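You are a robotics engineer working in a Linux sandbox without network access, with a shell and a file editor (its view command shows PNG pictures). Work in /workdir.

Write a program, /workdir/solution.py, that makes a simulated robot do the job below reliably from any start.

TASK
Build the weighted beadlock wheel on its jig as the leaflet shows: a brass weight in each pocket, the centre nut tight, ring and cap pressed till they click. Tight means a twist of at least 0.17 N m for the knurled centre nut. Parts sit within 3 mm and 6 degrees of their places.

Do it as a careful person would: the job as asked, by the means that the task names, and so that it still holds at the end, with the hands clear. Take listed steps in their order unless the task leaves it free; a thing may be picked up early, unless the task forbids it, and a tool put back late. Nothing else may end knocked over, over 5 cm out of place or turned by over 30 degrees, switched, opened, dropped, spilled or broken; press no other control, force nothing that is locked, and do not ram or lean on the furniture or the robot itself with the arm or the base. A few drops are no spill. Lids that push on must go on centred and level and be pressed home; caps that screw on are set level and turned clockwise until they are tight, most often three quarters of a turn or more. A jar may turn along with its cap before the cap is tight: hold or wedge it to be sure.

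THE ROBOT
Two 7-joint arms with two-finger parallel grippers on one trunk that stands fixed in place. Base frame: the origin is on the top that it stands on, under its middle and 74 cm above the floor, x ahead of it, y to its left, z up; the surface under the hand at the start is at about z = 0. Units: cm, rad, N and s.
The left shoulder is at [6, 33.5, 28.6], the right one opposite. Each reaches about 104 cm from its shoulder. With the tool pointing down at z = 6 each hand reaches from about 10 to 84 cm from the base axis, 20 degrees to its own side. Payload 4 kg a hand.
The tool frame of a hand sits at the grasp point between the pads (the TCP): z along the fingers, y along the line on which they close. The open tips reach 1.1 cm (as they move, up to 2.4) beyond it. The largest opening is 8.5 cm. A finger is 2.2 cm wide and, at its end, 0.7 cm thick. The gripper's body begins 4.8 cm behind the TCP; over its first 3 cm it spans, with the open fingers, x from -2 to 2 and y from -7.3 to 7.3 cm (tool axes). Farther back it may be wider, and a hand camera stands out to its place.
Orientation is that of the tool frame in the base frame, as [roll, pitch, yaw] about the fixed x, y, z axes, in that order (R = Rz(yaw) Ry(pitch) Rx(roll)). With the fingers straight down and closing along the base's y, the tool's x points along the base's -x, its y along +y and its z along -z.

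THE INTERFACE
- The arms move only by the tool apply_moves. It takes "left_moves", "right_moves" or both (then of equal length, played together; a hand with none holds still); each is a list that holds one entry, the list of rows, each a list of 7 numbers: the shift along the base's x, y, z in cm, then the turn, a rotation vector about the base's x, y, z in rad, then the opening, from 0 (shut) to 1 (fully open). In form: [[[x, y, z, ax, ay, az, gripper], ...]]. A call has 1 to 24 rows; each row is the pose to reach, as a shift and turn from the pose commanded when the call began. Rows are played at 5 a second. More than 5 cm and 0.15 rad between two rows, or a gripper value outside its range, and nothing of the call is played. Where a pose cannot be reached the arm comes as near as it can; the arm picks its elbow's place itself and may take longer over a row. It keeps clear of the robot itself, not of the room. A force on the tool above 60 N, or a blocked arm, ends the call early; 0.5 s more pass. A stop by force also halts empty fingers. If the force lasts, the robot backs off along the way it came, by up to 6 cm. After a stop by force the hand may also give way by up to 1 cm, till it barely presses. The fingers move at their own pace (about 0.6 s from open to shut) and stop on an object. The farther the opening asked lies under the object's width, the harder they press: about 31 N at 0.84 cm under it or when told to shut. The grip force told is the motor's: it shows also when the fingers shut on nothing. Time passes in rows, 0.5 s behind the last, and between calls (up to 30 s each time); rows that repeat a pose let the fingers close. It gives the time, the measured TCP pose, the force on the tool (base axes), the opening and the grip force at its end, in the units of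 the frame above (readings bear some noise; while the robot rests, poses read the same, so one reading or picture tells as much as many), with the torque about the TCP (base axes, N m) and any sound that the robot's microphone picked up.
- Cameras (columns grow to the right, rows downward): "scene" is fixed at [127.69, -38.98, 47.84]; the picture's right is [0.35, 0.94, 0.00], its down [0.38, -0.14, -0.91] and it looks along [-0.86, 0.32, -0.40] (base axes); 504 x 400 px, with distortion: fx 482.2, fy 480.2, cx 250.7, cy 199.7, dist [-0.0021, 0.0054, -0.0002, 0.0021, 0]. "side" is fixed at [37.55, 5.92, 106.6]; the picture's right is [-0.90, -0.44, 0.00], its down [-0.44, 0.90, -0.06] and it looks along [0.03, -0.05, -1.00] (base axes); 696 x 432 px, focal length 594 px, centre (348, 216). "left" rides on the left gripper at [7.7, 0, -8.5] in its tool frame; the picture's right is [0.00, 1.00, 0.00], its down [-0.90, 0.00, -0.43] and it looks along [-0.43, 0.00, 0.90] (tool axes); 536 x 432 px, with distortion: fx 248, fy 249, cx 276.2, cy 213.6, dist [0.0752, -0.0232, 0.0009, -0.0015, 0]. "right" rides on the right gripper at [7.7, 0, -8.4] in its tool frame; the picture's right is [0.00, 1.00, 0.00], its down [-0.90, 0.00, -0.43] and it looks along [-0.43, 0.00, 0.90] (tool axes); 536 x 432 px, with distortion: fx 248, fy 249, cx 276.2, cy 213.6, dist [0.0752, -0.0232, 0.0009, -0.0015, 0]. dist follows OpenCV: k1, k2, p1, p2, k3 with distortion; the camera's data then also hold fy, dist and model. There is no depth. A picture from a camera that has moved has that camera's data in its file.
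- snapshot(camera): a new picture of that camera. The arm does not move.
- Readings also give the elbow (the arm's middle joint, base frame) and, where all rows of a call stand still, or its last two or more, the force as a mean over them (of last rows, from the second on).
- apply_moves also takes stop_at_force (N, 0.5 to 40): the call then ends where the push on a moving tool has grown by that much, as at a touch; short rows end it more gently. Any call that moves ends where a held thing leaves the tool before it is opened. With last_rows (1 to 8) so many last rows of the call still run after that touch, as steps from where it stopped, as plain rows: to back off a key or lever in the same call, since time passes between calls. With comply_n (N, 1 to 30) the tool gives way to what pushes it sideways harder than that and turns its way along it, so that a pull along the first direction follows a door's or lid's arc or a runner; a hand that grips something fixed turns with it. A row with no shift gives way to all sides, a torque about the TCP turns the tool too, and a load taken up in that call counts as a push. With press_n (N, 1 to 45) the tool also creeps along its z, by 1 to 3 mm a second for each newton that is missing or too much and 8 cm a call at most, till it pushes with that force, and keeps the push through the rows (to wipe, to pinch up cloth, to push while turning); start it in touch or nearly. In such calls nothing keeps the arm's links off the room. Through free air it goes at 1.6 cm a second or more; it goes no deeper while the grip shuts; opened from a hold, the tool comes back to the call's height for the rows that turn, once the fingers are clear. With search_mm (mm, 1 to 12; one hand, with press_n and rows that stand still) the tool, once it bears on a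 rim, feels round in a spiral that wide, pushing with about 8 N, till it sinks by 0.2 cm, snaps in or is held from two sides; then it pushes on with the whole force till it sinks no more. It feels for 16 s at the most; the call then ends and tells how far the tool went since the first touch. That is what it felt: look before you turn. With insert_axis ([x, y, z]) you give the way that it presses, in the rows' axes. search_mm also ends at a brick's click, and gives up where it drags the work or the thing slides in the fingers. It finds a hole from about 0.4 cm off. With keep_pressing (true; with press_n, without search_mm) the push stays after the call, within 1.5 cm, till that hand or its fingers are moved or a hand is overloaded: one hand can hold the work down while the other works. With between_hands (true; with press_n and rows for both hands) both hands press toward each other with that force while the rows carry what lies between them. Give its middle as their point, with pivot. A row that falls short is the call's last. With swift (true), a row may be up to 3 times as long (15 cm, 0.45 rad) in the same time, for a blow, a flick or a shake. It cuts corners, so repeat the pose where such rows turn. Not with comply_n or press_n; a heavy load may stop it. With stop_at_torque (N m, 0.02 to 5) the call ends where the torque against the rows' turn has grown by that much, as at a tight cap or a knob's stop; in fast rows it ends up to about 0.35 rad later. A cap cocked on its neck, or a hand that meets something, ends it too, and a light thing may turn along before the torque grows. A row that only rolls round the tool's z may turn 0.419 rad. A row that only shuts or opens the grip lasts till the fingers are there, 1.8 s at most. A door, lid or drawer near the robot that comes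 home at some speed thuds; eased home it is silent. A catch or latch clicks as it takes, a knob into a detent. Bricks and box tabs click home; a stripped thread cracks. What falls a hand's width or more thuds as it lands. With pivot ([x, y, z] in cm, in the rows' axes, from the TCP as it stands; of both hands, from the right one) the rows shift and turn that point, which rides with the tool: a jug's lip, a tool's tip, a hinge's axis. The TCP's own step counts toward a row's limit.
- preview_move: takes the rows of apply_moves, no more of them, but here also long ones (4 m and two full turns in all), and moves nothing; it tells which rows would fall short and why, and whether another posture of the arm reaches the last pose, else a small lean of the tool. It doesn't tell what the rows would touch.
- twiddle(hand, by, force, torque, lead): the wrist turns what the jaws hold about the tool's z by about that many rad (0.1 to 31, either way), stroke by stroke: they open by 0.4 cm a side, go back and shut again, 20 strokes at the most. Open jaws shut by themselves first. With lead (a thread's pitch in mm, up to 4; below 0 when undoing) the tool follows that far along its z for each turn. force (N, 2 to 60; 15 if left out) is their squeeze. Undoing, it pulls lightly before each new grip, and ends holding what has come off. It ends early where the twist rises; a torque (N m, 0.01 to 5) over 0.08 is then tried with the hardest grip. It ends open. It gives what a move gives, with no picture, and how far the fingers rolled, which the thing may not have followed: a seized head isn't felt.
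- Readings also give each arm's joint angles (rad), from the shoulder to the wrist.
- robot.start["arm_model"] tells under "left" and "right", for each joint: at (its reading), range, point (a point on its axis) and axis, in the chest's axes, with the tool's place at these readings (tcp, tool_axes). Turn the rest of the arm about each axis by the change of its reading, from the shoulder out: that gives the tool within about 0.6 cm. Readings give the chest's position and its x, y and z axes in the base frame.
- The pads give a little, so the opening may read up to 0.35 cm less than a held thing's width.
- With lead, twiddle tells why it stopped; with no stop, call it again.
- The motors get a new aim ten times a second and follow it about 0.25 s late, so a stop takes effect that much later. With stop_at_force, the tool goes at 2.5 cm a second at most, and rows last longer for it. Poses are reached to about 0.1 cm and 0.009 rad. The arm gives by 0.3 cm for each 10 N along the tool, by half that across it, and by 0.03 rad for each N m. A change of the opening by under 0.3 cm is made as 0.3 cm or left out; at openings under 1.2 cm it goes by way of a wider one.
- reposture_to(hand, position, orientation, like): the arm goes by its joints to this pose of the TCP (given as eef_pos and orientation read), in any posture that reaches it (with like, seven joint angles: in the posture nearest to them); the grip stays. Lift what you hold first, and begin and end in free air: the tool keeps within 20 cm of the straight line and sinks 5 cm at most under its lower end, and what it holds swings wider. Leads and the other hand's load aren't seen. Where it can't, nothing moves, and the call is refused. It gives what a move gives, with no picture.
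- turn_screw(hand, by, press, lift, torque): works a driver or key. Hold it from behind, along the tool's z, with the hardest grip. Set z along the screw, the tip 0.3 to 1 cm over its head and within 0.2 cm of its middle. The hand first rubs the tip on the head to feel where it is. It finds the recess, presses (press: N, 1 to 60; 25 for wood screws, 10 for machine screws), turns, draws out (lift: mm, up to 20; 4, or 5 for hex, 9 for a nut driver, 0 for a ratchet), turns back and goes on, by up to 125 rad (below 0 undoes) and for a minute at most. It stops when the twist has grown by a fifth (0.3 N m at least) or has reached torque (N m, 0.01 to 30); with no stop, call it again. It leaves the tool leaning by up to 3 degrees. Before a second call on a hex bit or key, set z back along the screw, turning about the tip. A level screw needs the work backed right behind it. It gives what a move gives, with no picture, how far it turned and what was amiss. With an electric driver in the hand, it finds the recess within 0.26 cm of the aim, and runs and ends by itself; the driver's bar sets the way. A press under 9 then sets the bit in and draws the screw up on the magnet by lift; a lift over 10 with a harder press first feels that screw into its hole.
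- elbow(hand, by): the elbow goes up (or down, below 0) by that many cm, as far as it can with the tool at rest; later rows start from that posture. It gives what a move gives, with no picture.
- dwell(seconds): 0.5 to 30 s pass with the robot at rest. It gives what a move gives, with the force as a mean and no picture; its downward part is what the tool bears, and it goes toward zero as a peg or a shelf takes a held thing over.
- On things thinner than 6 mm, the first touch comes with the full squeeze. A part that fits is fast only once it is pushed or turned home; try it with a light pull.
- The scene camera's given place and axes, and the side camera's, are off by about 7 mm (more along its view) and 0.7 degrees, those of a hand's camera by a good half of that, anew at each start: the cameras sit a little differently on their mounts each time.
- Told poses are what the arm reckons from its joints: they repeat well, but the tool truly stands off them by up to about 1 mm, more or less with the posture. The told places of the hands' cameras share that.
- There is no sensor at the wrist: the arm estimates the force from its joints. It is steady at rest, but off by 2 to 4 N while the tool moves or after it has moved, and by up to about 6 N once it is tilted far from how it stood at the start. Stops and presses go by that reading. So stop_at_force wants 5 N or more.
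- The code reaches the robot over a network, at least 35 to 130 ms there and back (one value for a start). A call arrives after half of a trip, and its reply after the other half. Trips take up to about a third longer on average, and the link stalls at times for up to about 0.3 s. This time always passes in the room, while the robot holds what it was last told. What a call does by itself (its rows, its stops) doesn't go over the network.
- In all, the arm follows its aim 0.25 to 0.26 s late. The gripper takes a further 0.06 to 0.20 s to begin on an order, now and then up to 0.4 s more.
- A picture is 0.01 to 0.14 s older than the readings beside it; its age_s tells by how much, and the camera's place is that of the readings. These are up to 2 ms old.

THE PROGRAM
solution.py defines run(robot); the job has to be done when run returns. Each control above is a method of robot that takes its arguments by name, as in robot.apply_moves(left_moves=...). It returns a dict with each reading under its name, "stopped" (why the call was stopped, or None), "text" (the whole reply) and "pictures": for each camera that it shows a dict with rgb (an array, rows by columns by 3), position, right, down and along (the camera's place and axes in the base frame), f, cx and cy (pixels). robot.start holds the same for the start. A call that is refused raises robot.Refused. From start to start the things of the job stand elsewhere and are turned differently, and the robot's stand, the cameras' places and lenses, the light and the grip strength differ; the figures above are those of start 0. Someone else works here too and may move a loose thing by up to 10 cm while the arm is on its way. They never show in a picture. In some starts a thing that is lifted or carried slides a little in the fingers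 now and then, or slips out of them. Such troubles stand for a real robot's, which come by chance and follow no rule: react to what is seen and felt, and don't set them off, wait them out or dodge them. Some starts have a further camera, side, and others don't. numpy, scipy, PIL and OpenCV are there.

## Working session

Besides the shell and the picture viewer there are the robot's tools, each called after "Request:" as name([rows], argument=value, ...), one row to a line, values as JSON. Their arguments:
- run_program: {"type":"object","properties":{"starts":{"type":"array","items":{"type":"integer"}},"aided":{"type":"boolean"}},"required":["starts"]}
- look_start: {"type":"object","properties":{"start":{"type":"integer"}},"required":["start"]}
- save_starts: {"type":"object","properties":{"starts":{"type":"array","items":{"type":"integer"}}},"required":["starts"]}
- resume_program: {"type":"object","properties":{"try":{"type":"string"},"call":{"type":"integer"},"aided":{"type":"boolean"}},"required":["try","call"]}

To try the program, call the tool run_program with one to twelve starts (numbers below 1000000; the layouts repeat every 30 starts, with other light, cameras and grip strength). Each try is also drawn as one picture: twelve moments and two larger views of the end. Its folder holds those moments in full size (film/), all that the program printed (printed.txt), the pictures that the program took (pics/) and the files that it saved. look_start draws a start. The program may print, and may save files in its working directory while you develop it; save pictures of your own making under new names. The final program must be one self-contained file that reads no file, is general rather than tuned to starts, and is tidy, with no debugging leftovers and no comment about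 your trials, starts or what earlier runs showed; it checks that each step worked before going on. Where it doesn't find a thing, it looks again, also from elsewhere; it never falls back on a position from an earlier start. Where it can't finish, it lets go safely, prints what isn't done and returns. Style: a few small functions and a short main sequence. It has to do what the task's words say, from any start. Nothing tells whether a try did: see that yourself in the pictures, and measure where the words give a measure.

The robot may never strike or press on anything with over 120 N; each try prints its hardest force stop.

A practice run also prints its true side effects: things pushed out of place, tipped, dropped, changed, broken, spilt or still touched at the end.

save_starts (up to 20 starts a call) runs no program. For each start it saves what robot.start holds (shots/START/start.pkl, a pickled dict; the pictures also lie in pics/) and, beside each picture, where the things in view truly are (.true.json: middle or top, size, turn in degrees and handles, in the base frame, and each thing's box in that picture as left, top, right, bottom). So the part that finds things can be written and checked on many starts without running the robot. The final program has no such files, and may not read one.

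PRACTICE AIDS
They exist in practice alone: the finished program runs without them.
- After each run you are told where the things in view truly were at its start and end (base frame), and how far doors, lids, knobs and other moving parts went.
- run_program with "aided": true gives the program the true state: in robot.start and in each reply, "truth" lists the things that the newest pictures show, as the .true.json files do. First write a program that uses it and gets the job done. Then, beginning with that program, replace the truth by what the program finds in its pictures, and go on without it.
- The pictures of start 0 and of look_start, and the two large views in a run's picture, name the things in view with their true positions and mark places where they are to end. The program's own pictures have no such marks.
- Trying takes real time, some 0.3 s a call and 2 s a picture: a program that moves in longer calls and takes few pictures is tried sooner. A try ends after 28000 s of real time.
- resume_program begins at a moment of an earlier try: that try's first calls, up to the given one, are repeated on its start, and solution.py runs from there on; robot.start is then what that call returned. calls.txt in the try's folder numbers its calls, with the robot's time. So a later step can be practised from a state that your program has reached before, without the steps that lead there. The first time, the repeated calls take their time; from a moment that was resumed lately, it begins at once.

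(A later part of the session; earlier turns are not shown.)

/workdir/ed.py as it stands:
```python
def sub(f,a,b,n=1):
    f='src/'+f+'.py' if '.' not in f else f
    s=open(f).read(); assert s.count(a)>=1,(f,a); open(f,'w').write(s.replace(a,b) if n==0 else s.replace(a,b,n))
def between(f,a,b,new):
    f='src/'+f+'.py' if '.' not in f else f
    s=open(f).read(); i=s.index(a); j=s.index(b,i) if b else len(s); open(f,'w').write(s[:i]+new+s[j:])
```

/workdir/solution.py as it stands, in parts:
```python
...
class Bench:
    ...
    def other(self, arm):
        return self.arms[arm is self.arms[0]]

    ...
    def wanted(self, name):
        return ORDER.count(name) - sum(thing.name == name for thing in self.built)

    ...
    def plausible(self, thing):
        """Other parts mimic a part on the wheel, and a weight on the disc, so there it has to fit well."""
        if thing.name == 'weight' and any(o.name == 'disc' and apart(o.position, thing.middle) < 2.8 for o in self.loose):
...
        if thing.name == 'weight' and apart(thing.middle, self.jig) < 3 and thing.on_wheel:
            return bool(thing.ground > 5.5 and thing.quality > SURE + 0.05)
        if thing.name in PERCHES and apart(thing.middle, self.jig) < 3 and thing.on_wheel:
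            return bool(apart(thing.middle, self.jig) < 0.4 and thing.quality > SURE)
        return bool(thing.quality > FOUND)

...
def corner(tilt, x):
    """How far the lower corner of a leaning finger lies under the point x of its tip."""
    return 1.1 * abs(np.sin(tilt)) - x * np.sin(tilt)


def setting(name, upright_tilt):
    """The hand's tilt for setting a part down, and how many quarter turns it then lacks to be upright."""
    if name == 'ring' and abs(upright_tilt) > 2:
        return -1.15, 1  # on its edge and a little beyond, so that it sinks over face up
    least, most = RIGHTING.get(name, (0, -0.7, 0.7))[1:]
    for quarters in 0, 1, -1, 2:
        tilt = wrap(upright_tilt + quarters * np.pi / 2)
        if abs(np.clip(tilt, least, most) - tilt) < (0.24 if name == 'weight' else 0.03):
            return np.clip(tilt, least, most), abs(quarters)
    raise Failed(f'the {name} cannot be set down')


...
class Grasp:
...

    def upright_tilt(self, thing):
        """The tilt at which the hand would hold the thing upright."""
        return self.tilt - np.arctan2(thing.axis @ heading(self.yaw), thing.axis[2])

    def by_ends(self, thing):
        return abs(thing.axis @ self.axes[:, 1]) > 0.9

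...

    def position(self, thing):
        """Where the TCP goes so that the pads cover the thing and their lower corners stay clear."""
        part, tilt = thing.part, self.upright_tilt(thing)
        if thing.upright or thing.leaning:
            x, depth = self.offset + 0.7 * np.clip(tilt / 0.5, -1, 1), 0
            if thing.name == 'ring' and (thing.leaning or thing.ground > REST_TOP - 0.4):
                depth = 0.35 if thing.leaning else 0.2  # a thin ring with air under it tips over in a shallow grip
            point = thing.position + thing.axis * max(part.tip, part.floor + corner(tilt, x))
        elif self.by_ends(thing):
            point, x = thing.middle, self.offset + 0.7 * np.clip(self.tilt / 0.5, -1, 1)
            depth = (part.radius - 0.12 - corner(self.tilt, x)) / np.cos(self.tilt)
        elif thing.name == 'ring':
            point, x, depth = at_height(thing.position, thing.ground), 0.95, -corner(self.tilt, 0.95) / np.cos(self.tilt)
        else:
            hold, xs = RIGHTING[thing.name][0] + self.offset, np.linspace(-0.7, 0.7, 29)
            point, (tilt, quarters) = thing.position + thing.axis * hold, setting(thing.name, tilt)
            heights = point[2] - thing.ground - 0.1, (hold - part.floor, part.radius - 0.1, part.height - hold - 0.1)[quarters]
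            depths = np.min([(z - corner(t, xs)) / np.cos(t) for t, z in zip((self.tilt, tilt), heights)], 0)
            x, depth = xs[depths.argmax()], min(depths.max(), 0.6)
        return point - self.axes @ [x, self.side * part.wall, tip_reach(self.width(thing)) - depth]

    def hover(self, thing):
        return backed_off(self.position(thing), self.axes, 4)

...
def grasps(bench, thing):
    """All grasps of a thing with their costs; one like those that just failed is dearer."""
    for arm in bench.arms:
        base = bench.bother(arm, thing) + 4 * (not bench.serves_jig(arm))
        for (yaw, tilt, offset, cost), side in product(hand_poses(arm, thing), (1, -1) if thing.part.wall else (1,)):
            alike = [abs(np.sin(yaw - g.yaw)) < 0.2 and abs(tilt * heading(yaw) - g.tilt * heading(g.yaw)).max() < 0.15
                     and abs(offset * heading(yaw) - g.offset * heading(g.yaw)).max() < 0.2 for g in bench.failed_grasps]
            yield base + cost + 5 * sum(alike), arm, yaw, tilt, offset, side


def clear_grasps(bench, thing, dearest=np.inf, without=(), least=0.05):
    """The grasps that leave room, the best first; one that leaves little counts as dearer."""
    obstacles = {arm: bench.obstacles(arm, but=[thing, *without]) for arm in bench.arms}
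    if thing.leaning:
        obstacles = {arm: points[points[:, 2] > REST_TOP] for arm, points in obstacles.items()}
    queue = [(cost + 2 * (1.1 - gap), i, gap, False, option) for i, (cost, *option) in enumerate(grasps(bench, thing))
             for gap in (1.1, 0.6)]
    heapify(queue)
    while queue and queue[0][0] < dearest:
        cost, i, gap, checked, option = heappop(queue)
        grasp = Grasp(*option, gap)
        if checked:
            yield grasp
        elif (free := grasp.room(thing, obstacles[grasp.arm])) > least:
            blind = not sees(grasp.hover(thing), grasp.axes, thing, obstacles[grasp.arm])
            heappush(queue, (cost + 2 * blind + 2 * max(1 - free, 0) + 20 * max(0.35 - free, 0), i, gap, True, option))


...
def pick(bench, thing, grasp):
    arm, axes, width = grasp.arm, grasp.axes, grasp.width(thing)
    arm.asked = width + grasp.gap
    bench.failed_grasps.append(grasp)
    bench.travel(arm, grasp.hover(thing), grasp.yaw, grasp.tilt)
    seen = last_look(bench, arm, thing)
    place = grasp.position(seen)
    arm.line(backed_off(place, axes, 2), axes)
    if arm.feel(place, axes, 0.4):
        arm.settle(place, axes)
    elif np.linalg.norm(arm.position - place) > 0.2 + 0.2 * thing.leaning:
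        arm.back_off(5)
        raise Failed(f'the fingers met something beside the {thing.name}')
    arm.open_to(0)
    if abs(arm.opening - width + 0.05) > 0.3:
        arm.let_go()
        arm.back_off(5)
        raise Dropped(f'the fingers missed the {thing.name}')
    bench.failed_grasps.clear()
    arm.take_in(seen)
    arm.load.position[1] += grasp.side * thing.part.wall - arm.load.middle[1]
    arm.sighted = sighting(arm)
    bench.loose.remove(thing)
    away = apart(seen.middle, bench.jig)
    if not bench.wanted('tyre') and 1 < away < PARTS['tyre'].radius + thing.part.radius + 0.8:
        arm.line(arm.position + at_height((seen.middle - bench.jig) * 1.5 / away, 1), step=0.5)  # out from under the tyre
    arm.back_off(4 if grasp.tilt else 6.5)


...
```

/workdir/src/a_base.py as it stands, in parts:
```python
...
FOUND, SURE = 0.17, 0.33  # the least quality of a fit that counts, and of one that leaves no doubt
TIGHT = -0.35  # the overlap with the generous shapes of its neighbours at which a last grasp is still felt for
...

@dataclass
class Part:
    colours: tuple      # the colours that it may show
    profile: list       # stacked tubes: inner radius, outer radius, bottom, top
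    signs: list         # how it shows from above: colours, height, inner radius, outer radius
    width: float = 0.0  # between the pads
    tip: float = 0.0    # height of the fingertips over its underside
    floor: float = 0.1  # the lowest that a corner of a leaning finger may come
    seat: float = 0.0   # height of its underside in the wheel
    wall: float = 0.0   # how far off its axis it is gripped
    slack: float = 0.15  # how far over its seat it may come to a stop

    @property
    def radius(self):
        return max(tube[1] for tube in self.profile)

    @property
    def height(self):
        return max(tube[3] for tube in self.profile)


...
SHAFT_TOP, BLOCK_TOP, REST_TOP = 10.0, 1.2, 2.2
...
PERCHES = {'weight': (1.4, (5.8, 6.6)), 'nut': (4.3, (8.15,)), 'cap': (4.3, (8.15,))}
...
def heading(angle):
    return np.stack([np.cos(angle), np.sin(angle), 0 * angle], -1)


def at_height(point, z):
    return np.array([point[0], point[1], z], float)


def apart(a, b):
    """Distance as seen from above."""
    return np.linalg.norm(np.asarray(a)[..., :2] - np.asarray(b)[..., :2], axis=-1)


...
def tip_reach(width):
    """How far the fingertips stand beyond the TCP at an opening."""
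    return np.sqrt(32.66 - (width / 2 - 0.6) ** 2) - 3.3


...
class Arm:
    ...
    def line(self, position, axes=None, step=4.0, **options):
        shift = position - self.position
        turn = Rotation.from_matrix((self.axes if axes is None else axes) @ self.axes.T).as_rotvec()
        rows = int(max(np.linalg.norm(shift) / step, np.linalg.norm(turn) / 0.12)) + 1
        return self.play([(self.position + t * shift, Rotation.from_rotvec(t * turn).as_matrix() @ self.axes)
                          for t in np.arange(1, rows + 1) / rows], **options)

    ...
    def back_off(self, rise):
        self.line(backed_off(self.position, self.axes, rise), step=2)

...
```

```bash
cd /workdir; for s in 216 211; do echo == $s; awk '/put down ring/{p=1} p' runs/037_start$s/log.txt | grep -v stock| cut -c1-200|head -36; done
```

```text
== 216
[207s c101 v36]   put down ring[ 20. -22.   0.] q0.00
[214s c105 v38]   inspect ring[ 20. -22.] -> ring[ 20.06 -21.92   0.  ] q0.61 err[ 0.06 -0.02 -0.05]
[237s c115 v40]   sight -0.06 q0.44 err[-0.1   0.02 -0.06] o5.63
[238s c116 v40]   picked right rel-0.1 tilt0.7 off0 gap1.1 o5.63 load ring[ 0.62 -0.    1.76] ax[0.64 0.   0.77] q0.00
[238s c116 v40] TRUE [([20.0, -21.9, 0.3], 0)]
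[264s c122 v40]     ~  r  [57.53, -51.88, 2.82] F [-0.4, -2.0, -0.7] ['row 13: F'] 
[266s c124 v40]   put down ring[ 57.3 -52.4   0. ] q0.00
[278s c129 v42]   inspect ring[ 57.3 -52.4] -> ring[ 57.31 -52.29   0.49] ax[-0. -0. -1.] q0.69 err[ 0.01  0.11 -0.05] T180
[289s c138 v44]   sight -0.12 q0.61 err[-0.02  0.18 -0.06] T180 o5.69
[290s c139 v44]   picked right rel-1.0 tilt0.7 off0 gap1.1 o5.69 load ring[ 0.65 -0.    1.74] ax[0.64 0.01 0.77] q0.00
[290s c139 v44] TRUE [([57.2, -52.4, 0.3], 180)]
[308s c144 v44]     ~  r  [57.3, -57.73, 2.7] F [-0.9, -1.5, -1.9] ['row 12: F'] 
[310s c146 v44]   put down ring[ 57.06 -58.32   0.  ] q0.00
[322s c151 v46]   inspect ring[ 57.06 -58.32] -> ring[ 57.26 -58.13   0.  ] q0.66 err[ 0.06  0.07 -0.05]
[334s c160 v48]   sight 0.00 q0.47 err[ 0.08  0.19 -0.06] o5.63
[335s c161 v48]   picked right rel-1.2 tilt0.7 off0 gap1.1 o5.63 load ring[0.68 0.   1.69] ax[ 0.64 -0.    0.76] q0.00
[335s c161 v48] TRUE [([57.2, -58.2, 0.3], 0)]
[354s c168 v48]   put down ring[ 54.88 -62.24   0.  ] q0.00
[367s c173 v50]   inspect ring[ 54.88 -62.24] -> ring[ 55.17 -61.9    0.49] ax[-0. -0. -1.] q0.67 err[ 0.07  0.1  -0.05] T180
[378s c182 v52]   sight -0.09 q0.58 err[ 0.06  0.16 -0.05] T180 o5.63
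[380s c183 v52]   picked right rel-1.2 tilt0.7 off0 gap1.1 o5.63 load ring[0.64 0.   1.73] ax[ 0.65 -0.    0.76] q0.00
[380s c183 v52] TRUE [([55.0, -62.0, 0.3], 180)]
[382s c184 v52]     ~  r  [45.66, -75.16, 6.58] F [-0.8, -0.8, -1.1] ['row 9: the held thing left the tool'] 
[383s c185 v52] FAILED the ring slipped out of the fingers
[485s c229 v70]   inspect ring[ 46.25 -72.  ] -> ring[ 46.94 -72.95   0.49] ax[-0. -0. -1.] q0.66 err[ 0.04  0.15 -0.05] T180
[485s c229 v70] wall 521 cpu 27 MB 354
== 211
[185s c98 v36]   put down ring[ 44. -38.   0.] q0.00
[192s c102 v38]   inspect ring[ 44. -38.] -> ring[ 43.94 -38.     0.  ] q0.69 err[-0.06 -0.1  -0.05]
[204s c110 v40]   sight -0.03 q0.58 err[-0.04  0.02 -0.05] o5.63
[206s c111 v40]   picked right rel-0.9 tilt0.7 off0 gap1.1 o5.63 load ring[ 0.64 -0.    1.7 ] ax[0.64 0.   0.77] q0.00
[206s c111 v40] TRUE [([44.0, -37.9, 0.3], 0)]
[210s c112 v40]     ~  r  [49.38, -61.25, 6.61] F [2.3, 0.2, 0.1] ['row 14: the held thing left the tool'] 
[211s c113 v40] FAILED the ring slipped out of the fingers
[308s c156 v58]   inspect ring[ 49.5 -60. ] -> ring[ 49.42 -59.88   0.  ] q0.67 err[-0.08 -0.08 -0.05]
[325s c166 v60]   sight 0.03 q0.53 err[-0.08 -0.03 -0.06] o5.69
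[326s c167 v60]   picked right rel-0.8 tilt0.7 off0 gap1.1 o5.69 load ring[ 0.64 -0.    1.7 ] ax[0.64 0.01 0.77] q0.00
[326s c167 v60] TRUE [([49.5, -59.8, 0.3], 0)]
[342s c171 v60]     ~  r  [57.46, -53.72, 2.78] F [0.3, -0.7, 3.4] ['row 12: F'] 
[344s c173 v60]   put down ring[ 57.22 -54.37   0.  ] q0.00
[356s c178 v62]   inspect ring[ 57.22 -54.37] -> ring[ 57.2  -54.07   0.49] ax[-0. -0. -1.] q0.73 err[-0.   -0.07 -0.05] T180
[371s c187 v64]   sight 0.00 q0.59 err[-0.08 -0.07 -0.06] T180 o5.63
[372s c188 v64]   picked right rel-1.0 tilt0.7 off0 gap1.1 o5.63 load ring[0.58 0.   1.74] ax[ 0.65 -0.    0.76] q0.00
[372s c188 v64] TRUE [([57.3, -54.0, 0.3], 180)]
[389s c193 v64]     ~  r  [57.28, -59.65, 2.85] F [0.4, -0.9, 2.2] ['row 12: F'] 
[392s c195 v64]   put down ring[ 56.99 -60.29   0.  ] q0.00
[404s c200 v66]   inspect ring[ 56.99 -60.29] -> ring[ 56.84 -59.88   0.  ] q0.68 err[-0.06 -0.08 -0.05]
[418s c209 v68]   sight -0.03 q0.48 err[-0.07 -0.1  -0.06] o5.63
[420s c210 v68]   picked right rel-1.2 tilt0.7 off0 gap1.1 o5.63 load ring[0.71 0.   1.73] ax[ 0.65 -0.    0.76] q0.00
[420s c210 v68] TRUE [([57.0, -59.8, 0.3], 0)]
[436s c214 v68]     ~  r  [57.16, -63.62, 2.79] F [0.6, -1.9, 2.2] ['row 12: F'] 
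[439s c216 v68]   put down ring[ 56.85 -64.22   0.  ] q0.00
[451s c221 v70]   inspect ring[ 56.85 -64.22] -> ring[ 56.73 -63.76   0.49] ax[-0. -0. -1.] q0.72 err[ 0.03 -0.06 -0.05] T180
[451s c221 v70] wall 481 cpu 35 MB 351
```

```bash
cd /workdir
awk 'length>120{print FILENAME":"FNR": "$0}' src/*.py; which pyflakes flake8 pycodestyle black ruff 2>/dev/null
```

```text
src/a_base.py:63:     'weight': Part(('brass',), [(0, 0.52, 0.03, 2.04), (0, 0.4, 2.04, 2.2)], [(('brass',), 1.6, 0, 0.4)], 1.1, 1.4, 0.1, 4.4, slack=0.22),
src/a_base.py:69:                       [(('pale',), 0.8, 2.2, 2.7), (GREY, 0.8, 0, 1), (('mat',), 0, 3.5, 4.2)], 5.7, 0.25, 0.1, 7.8, slack=0.3),
src/a_base.py:80: RIGHTING = {'hub': (2.3, -1.1, 0.75), 'weight': (1.2, -0.75, 0.62), 'nut': (0.65, -0.98, 0.66), 'cap': (0.6, -0.98, 0.66)}
src/f_bench.py:153:         if thing.name == 'weight' and any(o.name == 'disc' and apart(o.position, thing.middle) < 2.8 for o in self.loose):
src/g_handle.py:60:             point, x, depth = at_height(thing.position, thing.ground), 0.95, -corner(self.tilt, 0.95) / np.cos(self.tilt)
src/g_handle.py:64:             heights = point[2] - thing.ground - 0.1, (hold - part.floor, part.radius - 0.1, part.height - hold - 0.1)[quarters]
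src/g_handle.py:95:         across = [(0, offset) for offset in (0, -0.5, 0.5, -0.9, 0.9)] + [(tilt, 0) for tilt in (-0.5, -0.25, 0.25, 0.5)]
src/g_handle.py:112:                      and abs(offset * heading(yaw) - g.offset * heading(g.yaw)).max() < 0.2 for g in bench.failed_grasps]
src/g_handle.py:175:         arm.line(arm.position + at_height((seen.middle - bench.jig) * 1.5 / away, 1), step=0.5)  # out from under the tyre
```

```bash
cd /workdir; cat > t_e.py <<'E'
from ed import *
import glob
A,D,P,F,G,H='a_base','d_fit','e_plan','f_bench','g_handle','h_build'
between(A,"@dataclass\nclass Part:","    @property\n    def radius",'''@dataclass
class Part:
    colours: tuple       # the colours that it may show
    profile: list        # stacked tubes: inner radius, outer radius, bottom, top
    signs: list          # how it shows from above: colours, height, inner radius, outer radius
    width: float = 0.0   # between the pads
    tip: float = 0.0     # height of the fingertips over its underside
    floor: float = 0.1   # the lowest that a corner of a leaning finger may come
    wall: float = 0.0    # how far off its axis it is gripped
    seat: float = 0.0    # height of its underside in the wheel
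    slack: float = 0.15  # how far over its seat it may come to a stop

''')
between(A,"GREY = ","ORDER = ",'''MAT, BRASS, RED, BLUE, DARK, PALE = ('mat',), ('brass',), ('red',), ('blue',), ('dark',), ('pale',)
GREY = DARK + PALE
PARTS = {
    'jig': Part(GREY, [(0, 4.8, 0, 0.8), (0, 1.6, 0.8, 3.0)],
                [(GREY, 0.8, 2, 4.5), (GREY, 2.6, 0, 1.5), (MAT, 0.8, 5.2, 6)]),
    'hub': Part(BLUE, [(0, 0.75, 0, 0.85), (0, 1.2, 0.85, 1.0), (0, 0.67, 1.0, 3.1), (0, 0.36, 3.1, 7.8)],
                [(BLUE, 0.8, 0, 0.7)], width=1.4, tip=1.3, floor=1.2, seat=2.2),
    'disc': Part(BRASS, [(0.77, 2.47, 0.05, 0.69)], [(BRASS, 0.8, 1, 2.3)], width=5.0, tip=0.15, seat=3.3),
    'inner rim': Part(GREY, [(0.7, 2.82, 0.1, 0.36), (0.7, 2.32, 0.36, 1.76)],
                      [(PALE, 0.8, 2.2, 2.7), (GREY, 1.6, 0, 2.2), (MAT, 0, 3.5, 4.2)],
                      width=4.7, tip=0.7, floor=0.5, seat=4.0),
    'weight': Part(BRASS, [(0, 0.52, 0.03, 2.04), (0, 0.4, 2.04, 2.2)], [(BRASS, 1.6, 0, 0.4)],
                   width=1.1, tip=1.4, seat=4.4, slack=0.22),
    'plate': Part(PALE, [(0.38, 2.3, 0.05, 0.28), (0.38, 0.77, 0.28, 1.1)], [(PALE, 0, 0.8, 2), (MAT, 0, 2.6, 3)],
                  width=1.6, tip=0.45, floor=0.4, seat=6.6),
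    'tyre': Part(GREY, [(2.41, 5.35, 0.03, 3.73)], [(DARK, 3.8, 2.8, 5.2), (MAT, 0, 7.5, 8.5)],
                 width=3.15, tip=2.75, floor=1.5, wall=3.77, seat=4.4),
    'outer rim': Part(GREY, [(1.92, 2.87, 0.45, 0.82), (1.92, 2.13, 0.82, 1.22), (0.39, 1.08, 0, 1.22)],
                      [(PALE, 0.8, 2.2, 2.7), (GREY, 0.8, 0, 1), (MAT, 0, 3.5, 4.2)],
                      width=5.7, tip=0.25, seat=7.8, slack=0.3),
    'ring': Part(RED, [(2.22, 2.83, 0.05, 0.49)], [(RED, (0, 2.6), 2.2, 2.85)], width=5.7, tip=0.1, seat=8.7),
    'nut': Part(GREY, [(0.4, 1.14, 0.07, 1.08), (0.4, 0.74, 1.08, 1.53)], [(DARK, 0.8, 0, 1), (MAT, 0, 2, 2.6)],
                width=2.4, tip=0.2, seat=9.7),
    'cap': Part(RED, [(0.85, 1.13, 0.06, 0.6), (0, 1.13, 0.6, 0.88), (0, 0.97, 0.88, 1.2)],
                [(RED, 0.8, 0, 1), (MAT, 0, 2, 2.6)], width=2.3, tip=0.3, seat=10.2),
}
''')
sub(A,"""RIGHTING = {'hub': (2.3, -1.1, 0.75), 'weight': (1.2, -0.75, 0.62), 'nut'""","""RIGHTING = {'hub': (2.3, -1.1, 0.75), 'weight': (1.2, -0.75, 0.62),
            'nut'""")
between(F,"        if thing.name == 'weight' and any(o.name","        return bool(thing.quality > FOUND)",'''        away, discs = apart(thing.middle, self.jig), [other.position for other in self.loose if other.name == 'disc']
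        if thing.name == 'weight' and any(apart(disc, thing.middle) < 2.8 for disc in discs):
            return bool(thing.upright and thing.ground > 0.5 and thing.quality > SURE)
        if thing.name == 'weight' and thing.on_wheel:
            return bool(thing.ground > 5.5 and thing.quality > SURE + 0.05)
        if thing.name in PERCHES and thing.on_wheel and away < 3:
            return bool(away < 0.4 and thing.quality > SURE)
''')
between(G,"    def position(self, thing):","    def hover(",'''    def contact(self, thing):
        """A point of the thing, and where the pads take it: across them, and how far in from their tips."""
        part, tilt = thing.part, self.upright_tilt(thing)
        if thing.upright or thing.leaning:
            x = self.offset + 0.7 * np.clip(tilt / 0.5, -1, 1)
            tippy = thing.name == 'ring' and (thing.leaning or thing.ground > REST_TOP - 0.4)
            height = max(part.tip, part.floor + corner(tilt, x))
            return thing.position + thing.axis * height, x, tippy * (0.35 if thing.leaning else 0.2)
        if self.by_ends(thing):
            x = self.offset + 0.7 * np.clip(self.tilt / 0.5, -1, 1)
            return thing.middle, x, leeway(part.radius - 0.12, self.tilt, x)
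        if thing.name == 'ring':
            return at_height(thing.position, thing.ground), 0.95, leeway(0, self.tilt, 0.95)
        hold, xs = RIGHTING[thing.name][0] + self.offset, np.linspace(-0.7, 0.7, 29)
        point, (tilt, quarters) = thing.position + thing.axis * hold, setting(thing.name, tilt)
        later = (hold - part.floor, part.radius - 0.1, part.height - hold - 0.1)[quarters]
        depths = np.minimum(leeway(point[2] - thing.ground - 0.1, self.tilt, xs), leeway(later, tilt, xs))
        return point, xs[depths.argmax()], min(depths.max(), 0.6)

    def position(self, thing):
        """Where the TCP goes so that the pads cover the thing and their lower corners stay clear."""
        point, x, depth = self.contact(thing)
        return point - self.axes @ [x, self.side * thing.part.wall, tip_reach(self.width(thing)) - depth]

''')
sub(G,"def setting(",'''def leeway(height, tilt, x):
    """How far a leaning finger may reach past a point till its corner is so much lower than the point."""
    return (height - corner(tilt, x)) / np.cos(tilt)


def setting(''')
sub(G,"""        across = [(0, offset) for offset in (0, -0.5, 0.5, -0.9, 0.9)] + [(tilt, 0) for tilt in (-0.5, -0.25, 0.25, 0.5)]
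""","""        across = [*product([0], (0, -0.5, 0.5, -0.9, 0.9)), *product((-0.5, -0.25, 0.25, 0.5), [0])]
""")
between(G,"            alike = [","\n\ndef clear_grasps",'''            alike = sum(grasp.resembles(yaw, tilt, offset) for grasp in bench.failed_grasps)
            yield base + cost + 5 * alike, arm, yaw, tilt, offset, side
''')
sub(G,"    def upright_tilt(self, thing):",'''    def resembles(self, yaw, tilt, offset):
        difference = np.outer([tilt, offset], heading(yaw)) - np.outer([self.tilt, self.offset], heading(self.yaw))
        return abs(np.sin(yaw - self.yaw)) < 0.2 and abs(difference).max() < 0.17

    def upright_tilt(self, thing):''')
between(G,"    away = apart(seen.middle, bench.jig)","    arm.back_off(4 if",'''    away = apart(seen.middle, bench.jig)
    under_tyre = not bench.wanted('tyre') and 1 < away < PARTS['tyre'].radius + thing.part.radius + 0.8
    if under_tyre:
        arm.line(arm.position + at_height((seen.middle - bench.jig) * 1.5 / away, 1), step=0.5)
''')
for f in sorted(glob.glob('src/*.py'))[1:]:
    s=open(f).read().strip('\n'); open(f,'w').write('\n\n'+s+'\n')
s=open('src/a_base.py').read().rstrip('\n'); open('src/a_base.py','w').write(s+'\n')
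E
python t_e.py; awk 'length>120{print FILENAME":"FNR": "$0}' src/*.py; cat src/*.py | grep -n -B3 "^# ----" | head -24; timeout 300 python sim.py 0 3 12 2>&1 | cut -c1-200; (cat src/*.py dev_hook.py; echo "SEED=1"; cat ex_fault.py) > solution.py
```

```text
148-    """The job cannot go on."""
149-
150-
151:# ---------------------------------------------------------------- geometry
--
182-    return np.sqrt(32.66 - (width / 2 - 0.6) ** 2) - 3.3
183-
184-
185:# ---------------------------------------------------------------- the arms
--
348-        return View(self.robot.snapshot(camera=self.hand)['pictures'][self.hand], self)
349-
350-
351:# ---------------------------------------------------------------- pictures
--
436-    return {name: (sums[name] / (total + 0.3 * (name != 'mat'))).astype(np.float32) for name in COLOURS}
437-
438-
439:# ---------------------------------------------------------------- the table as a whole
--
492-        return found
493-
494-
495:# ---------------------------------------------------------------- fitting a part's shape to close views
== 0 [45.03 -4.49] The wheel is built.
   put weight[ 46. -14.] | weight[ 9. -0.]r t0.2 o0 g1.1 | put weight[18. -2.] | cap[85.  6.]l t-0.5 o0 g1.1 | put cap[60.  0.] | 682s cpu 12
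== 3 [20.59  0.  ] The wheel is built.
   weight[23.  1.]r t0 o-0.55 g1.1 | put weight[ 16. -10.] | plate[ 4. 24.]r t0.35 o0 g1.1 | put plate[30. 18.] | 800s cpu 17
== 12 [30.56  0.06] The wheel is built.
   weight[32.  2.]r t0 o-0.55 g1.1 | put weight[44.  2.] | outer rim[ 21. -32.]r t0.35 o0 g1.1 | put outer rim[ 24. -24.] | 678s cpu 11
```

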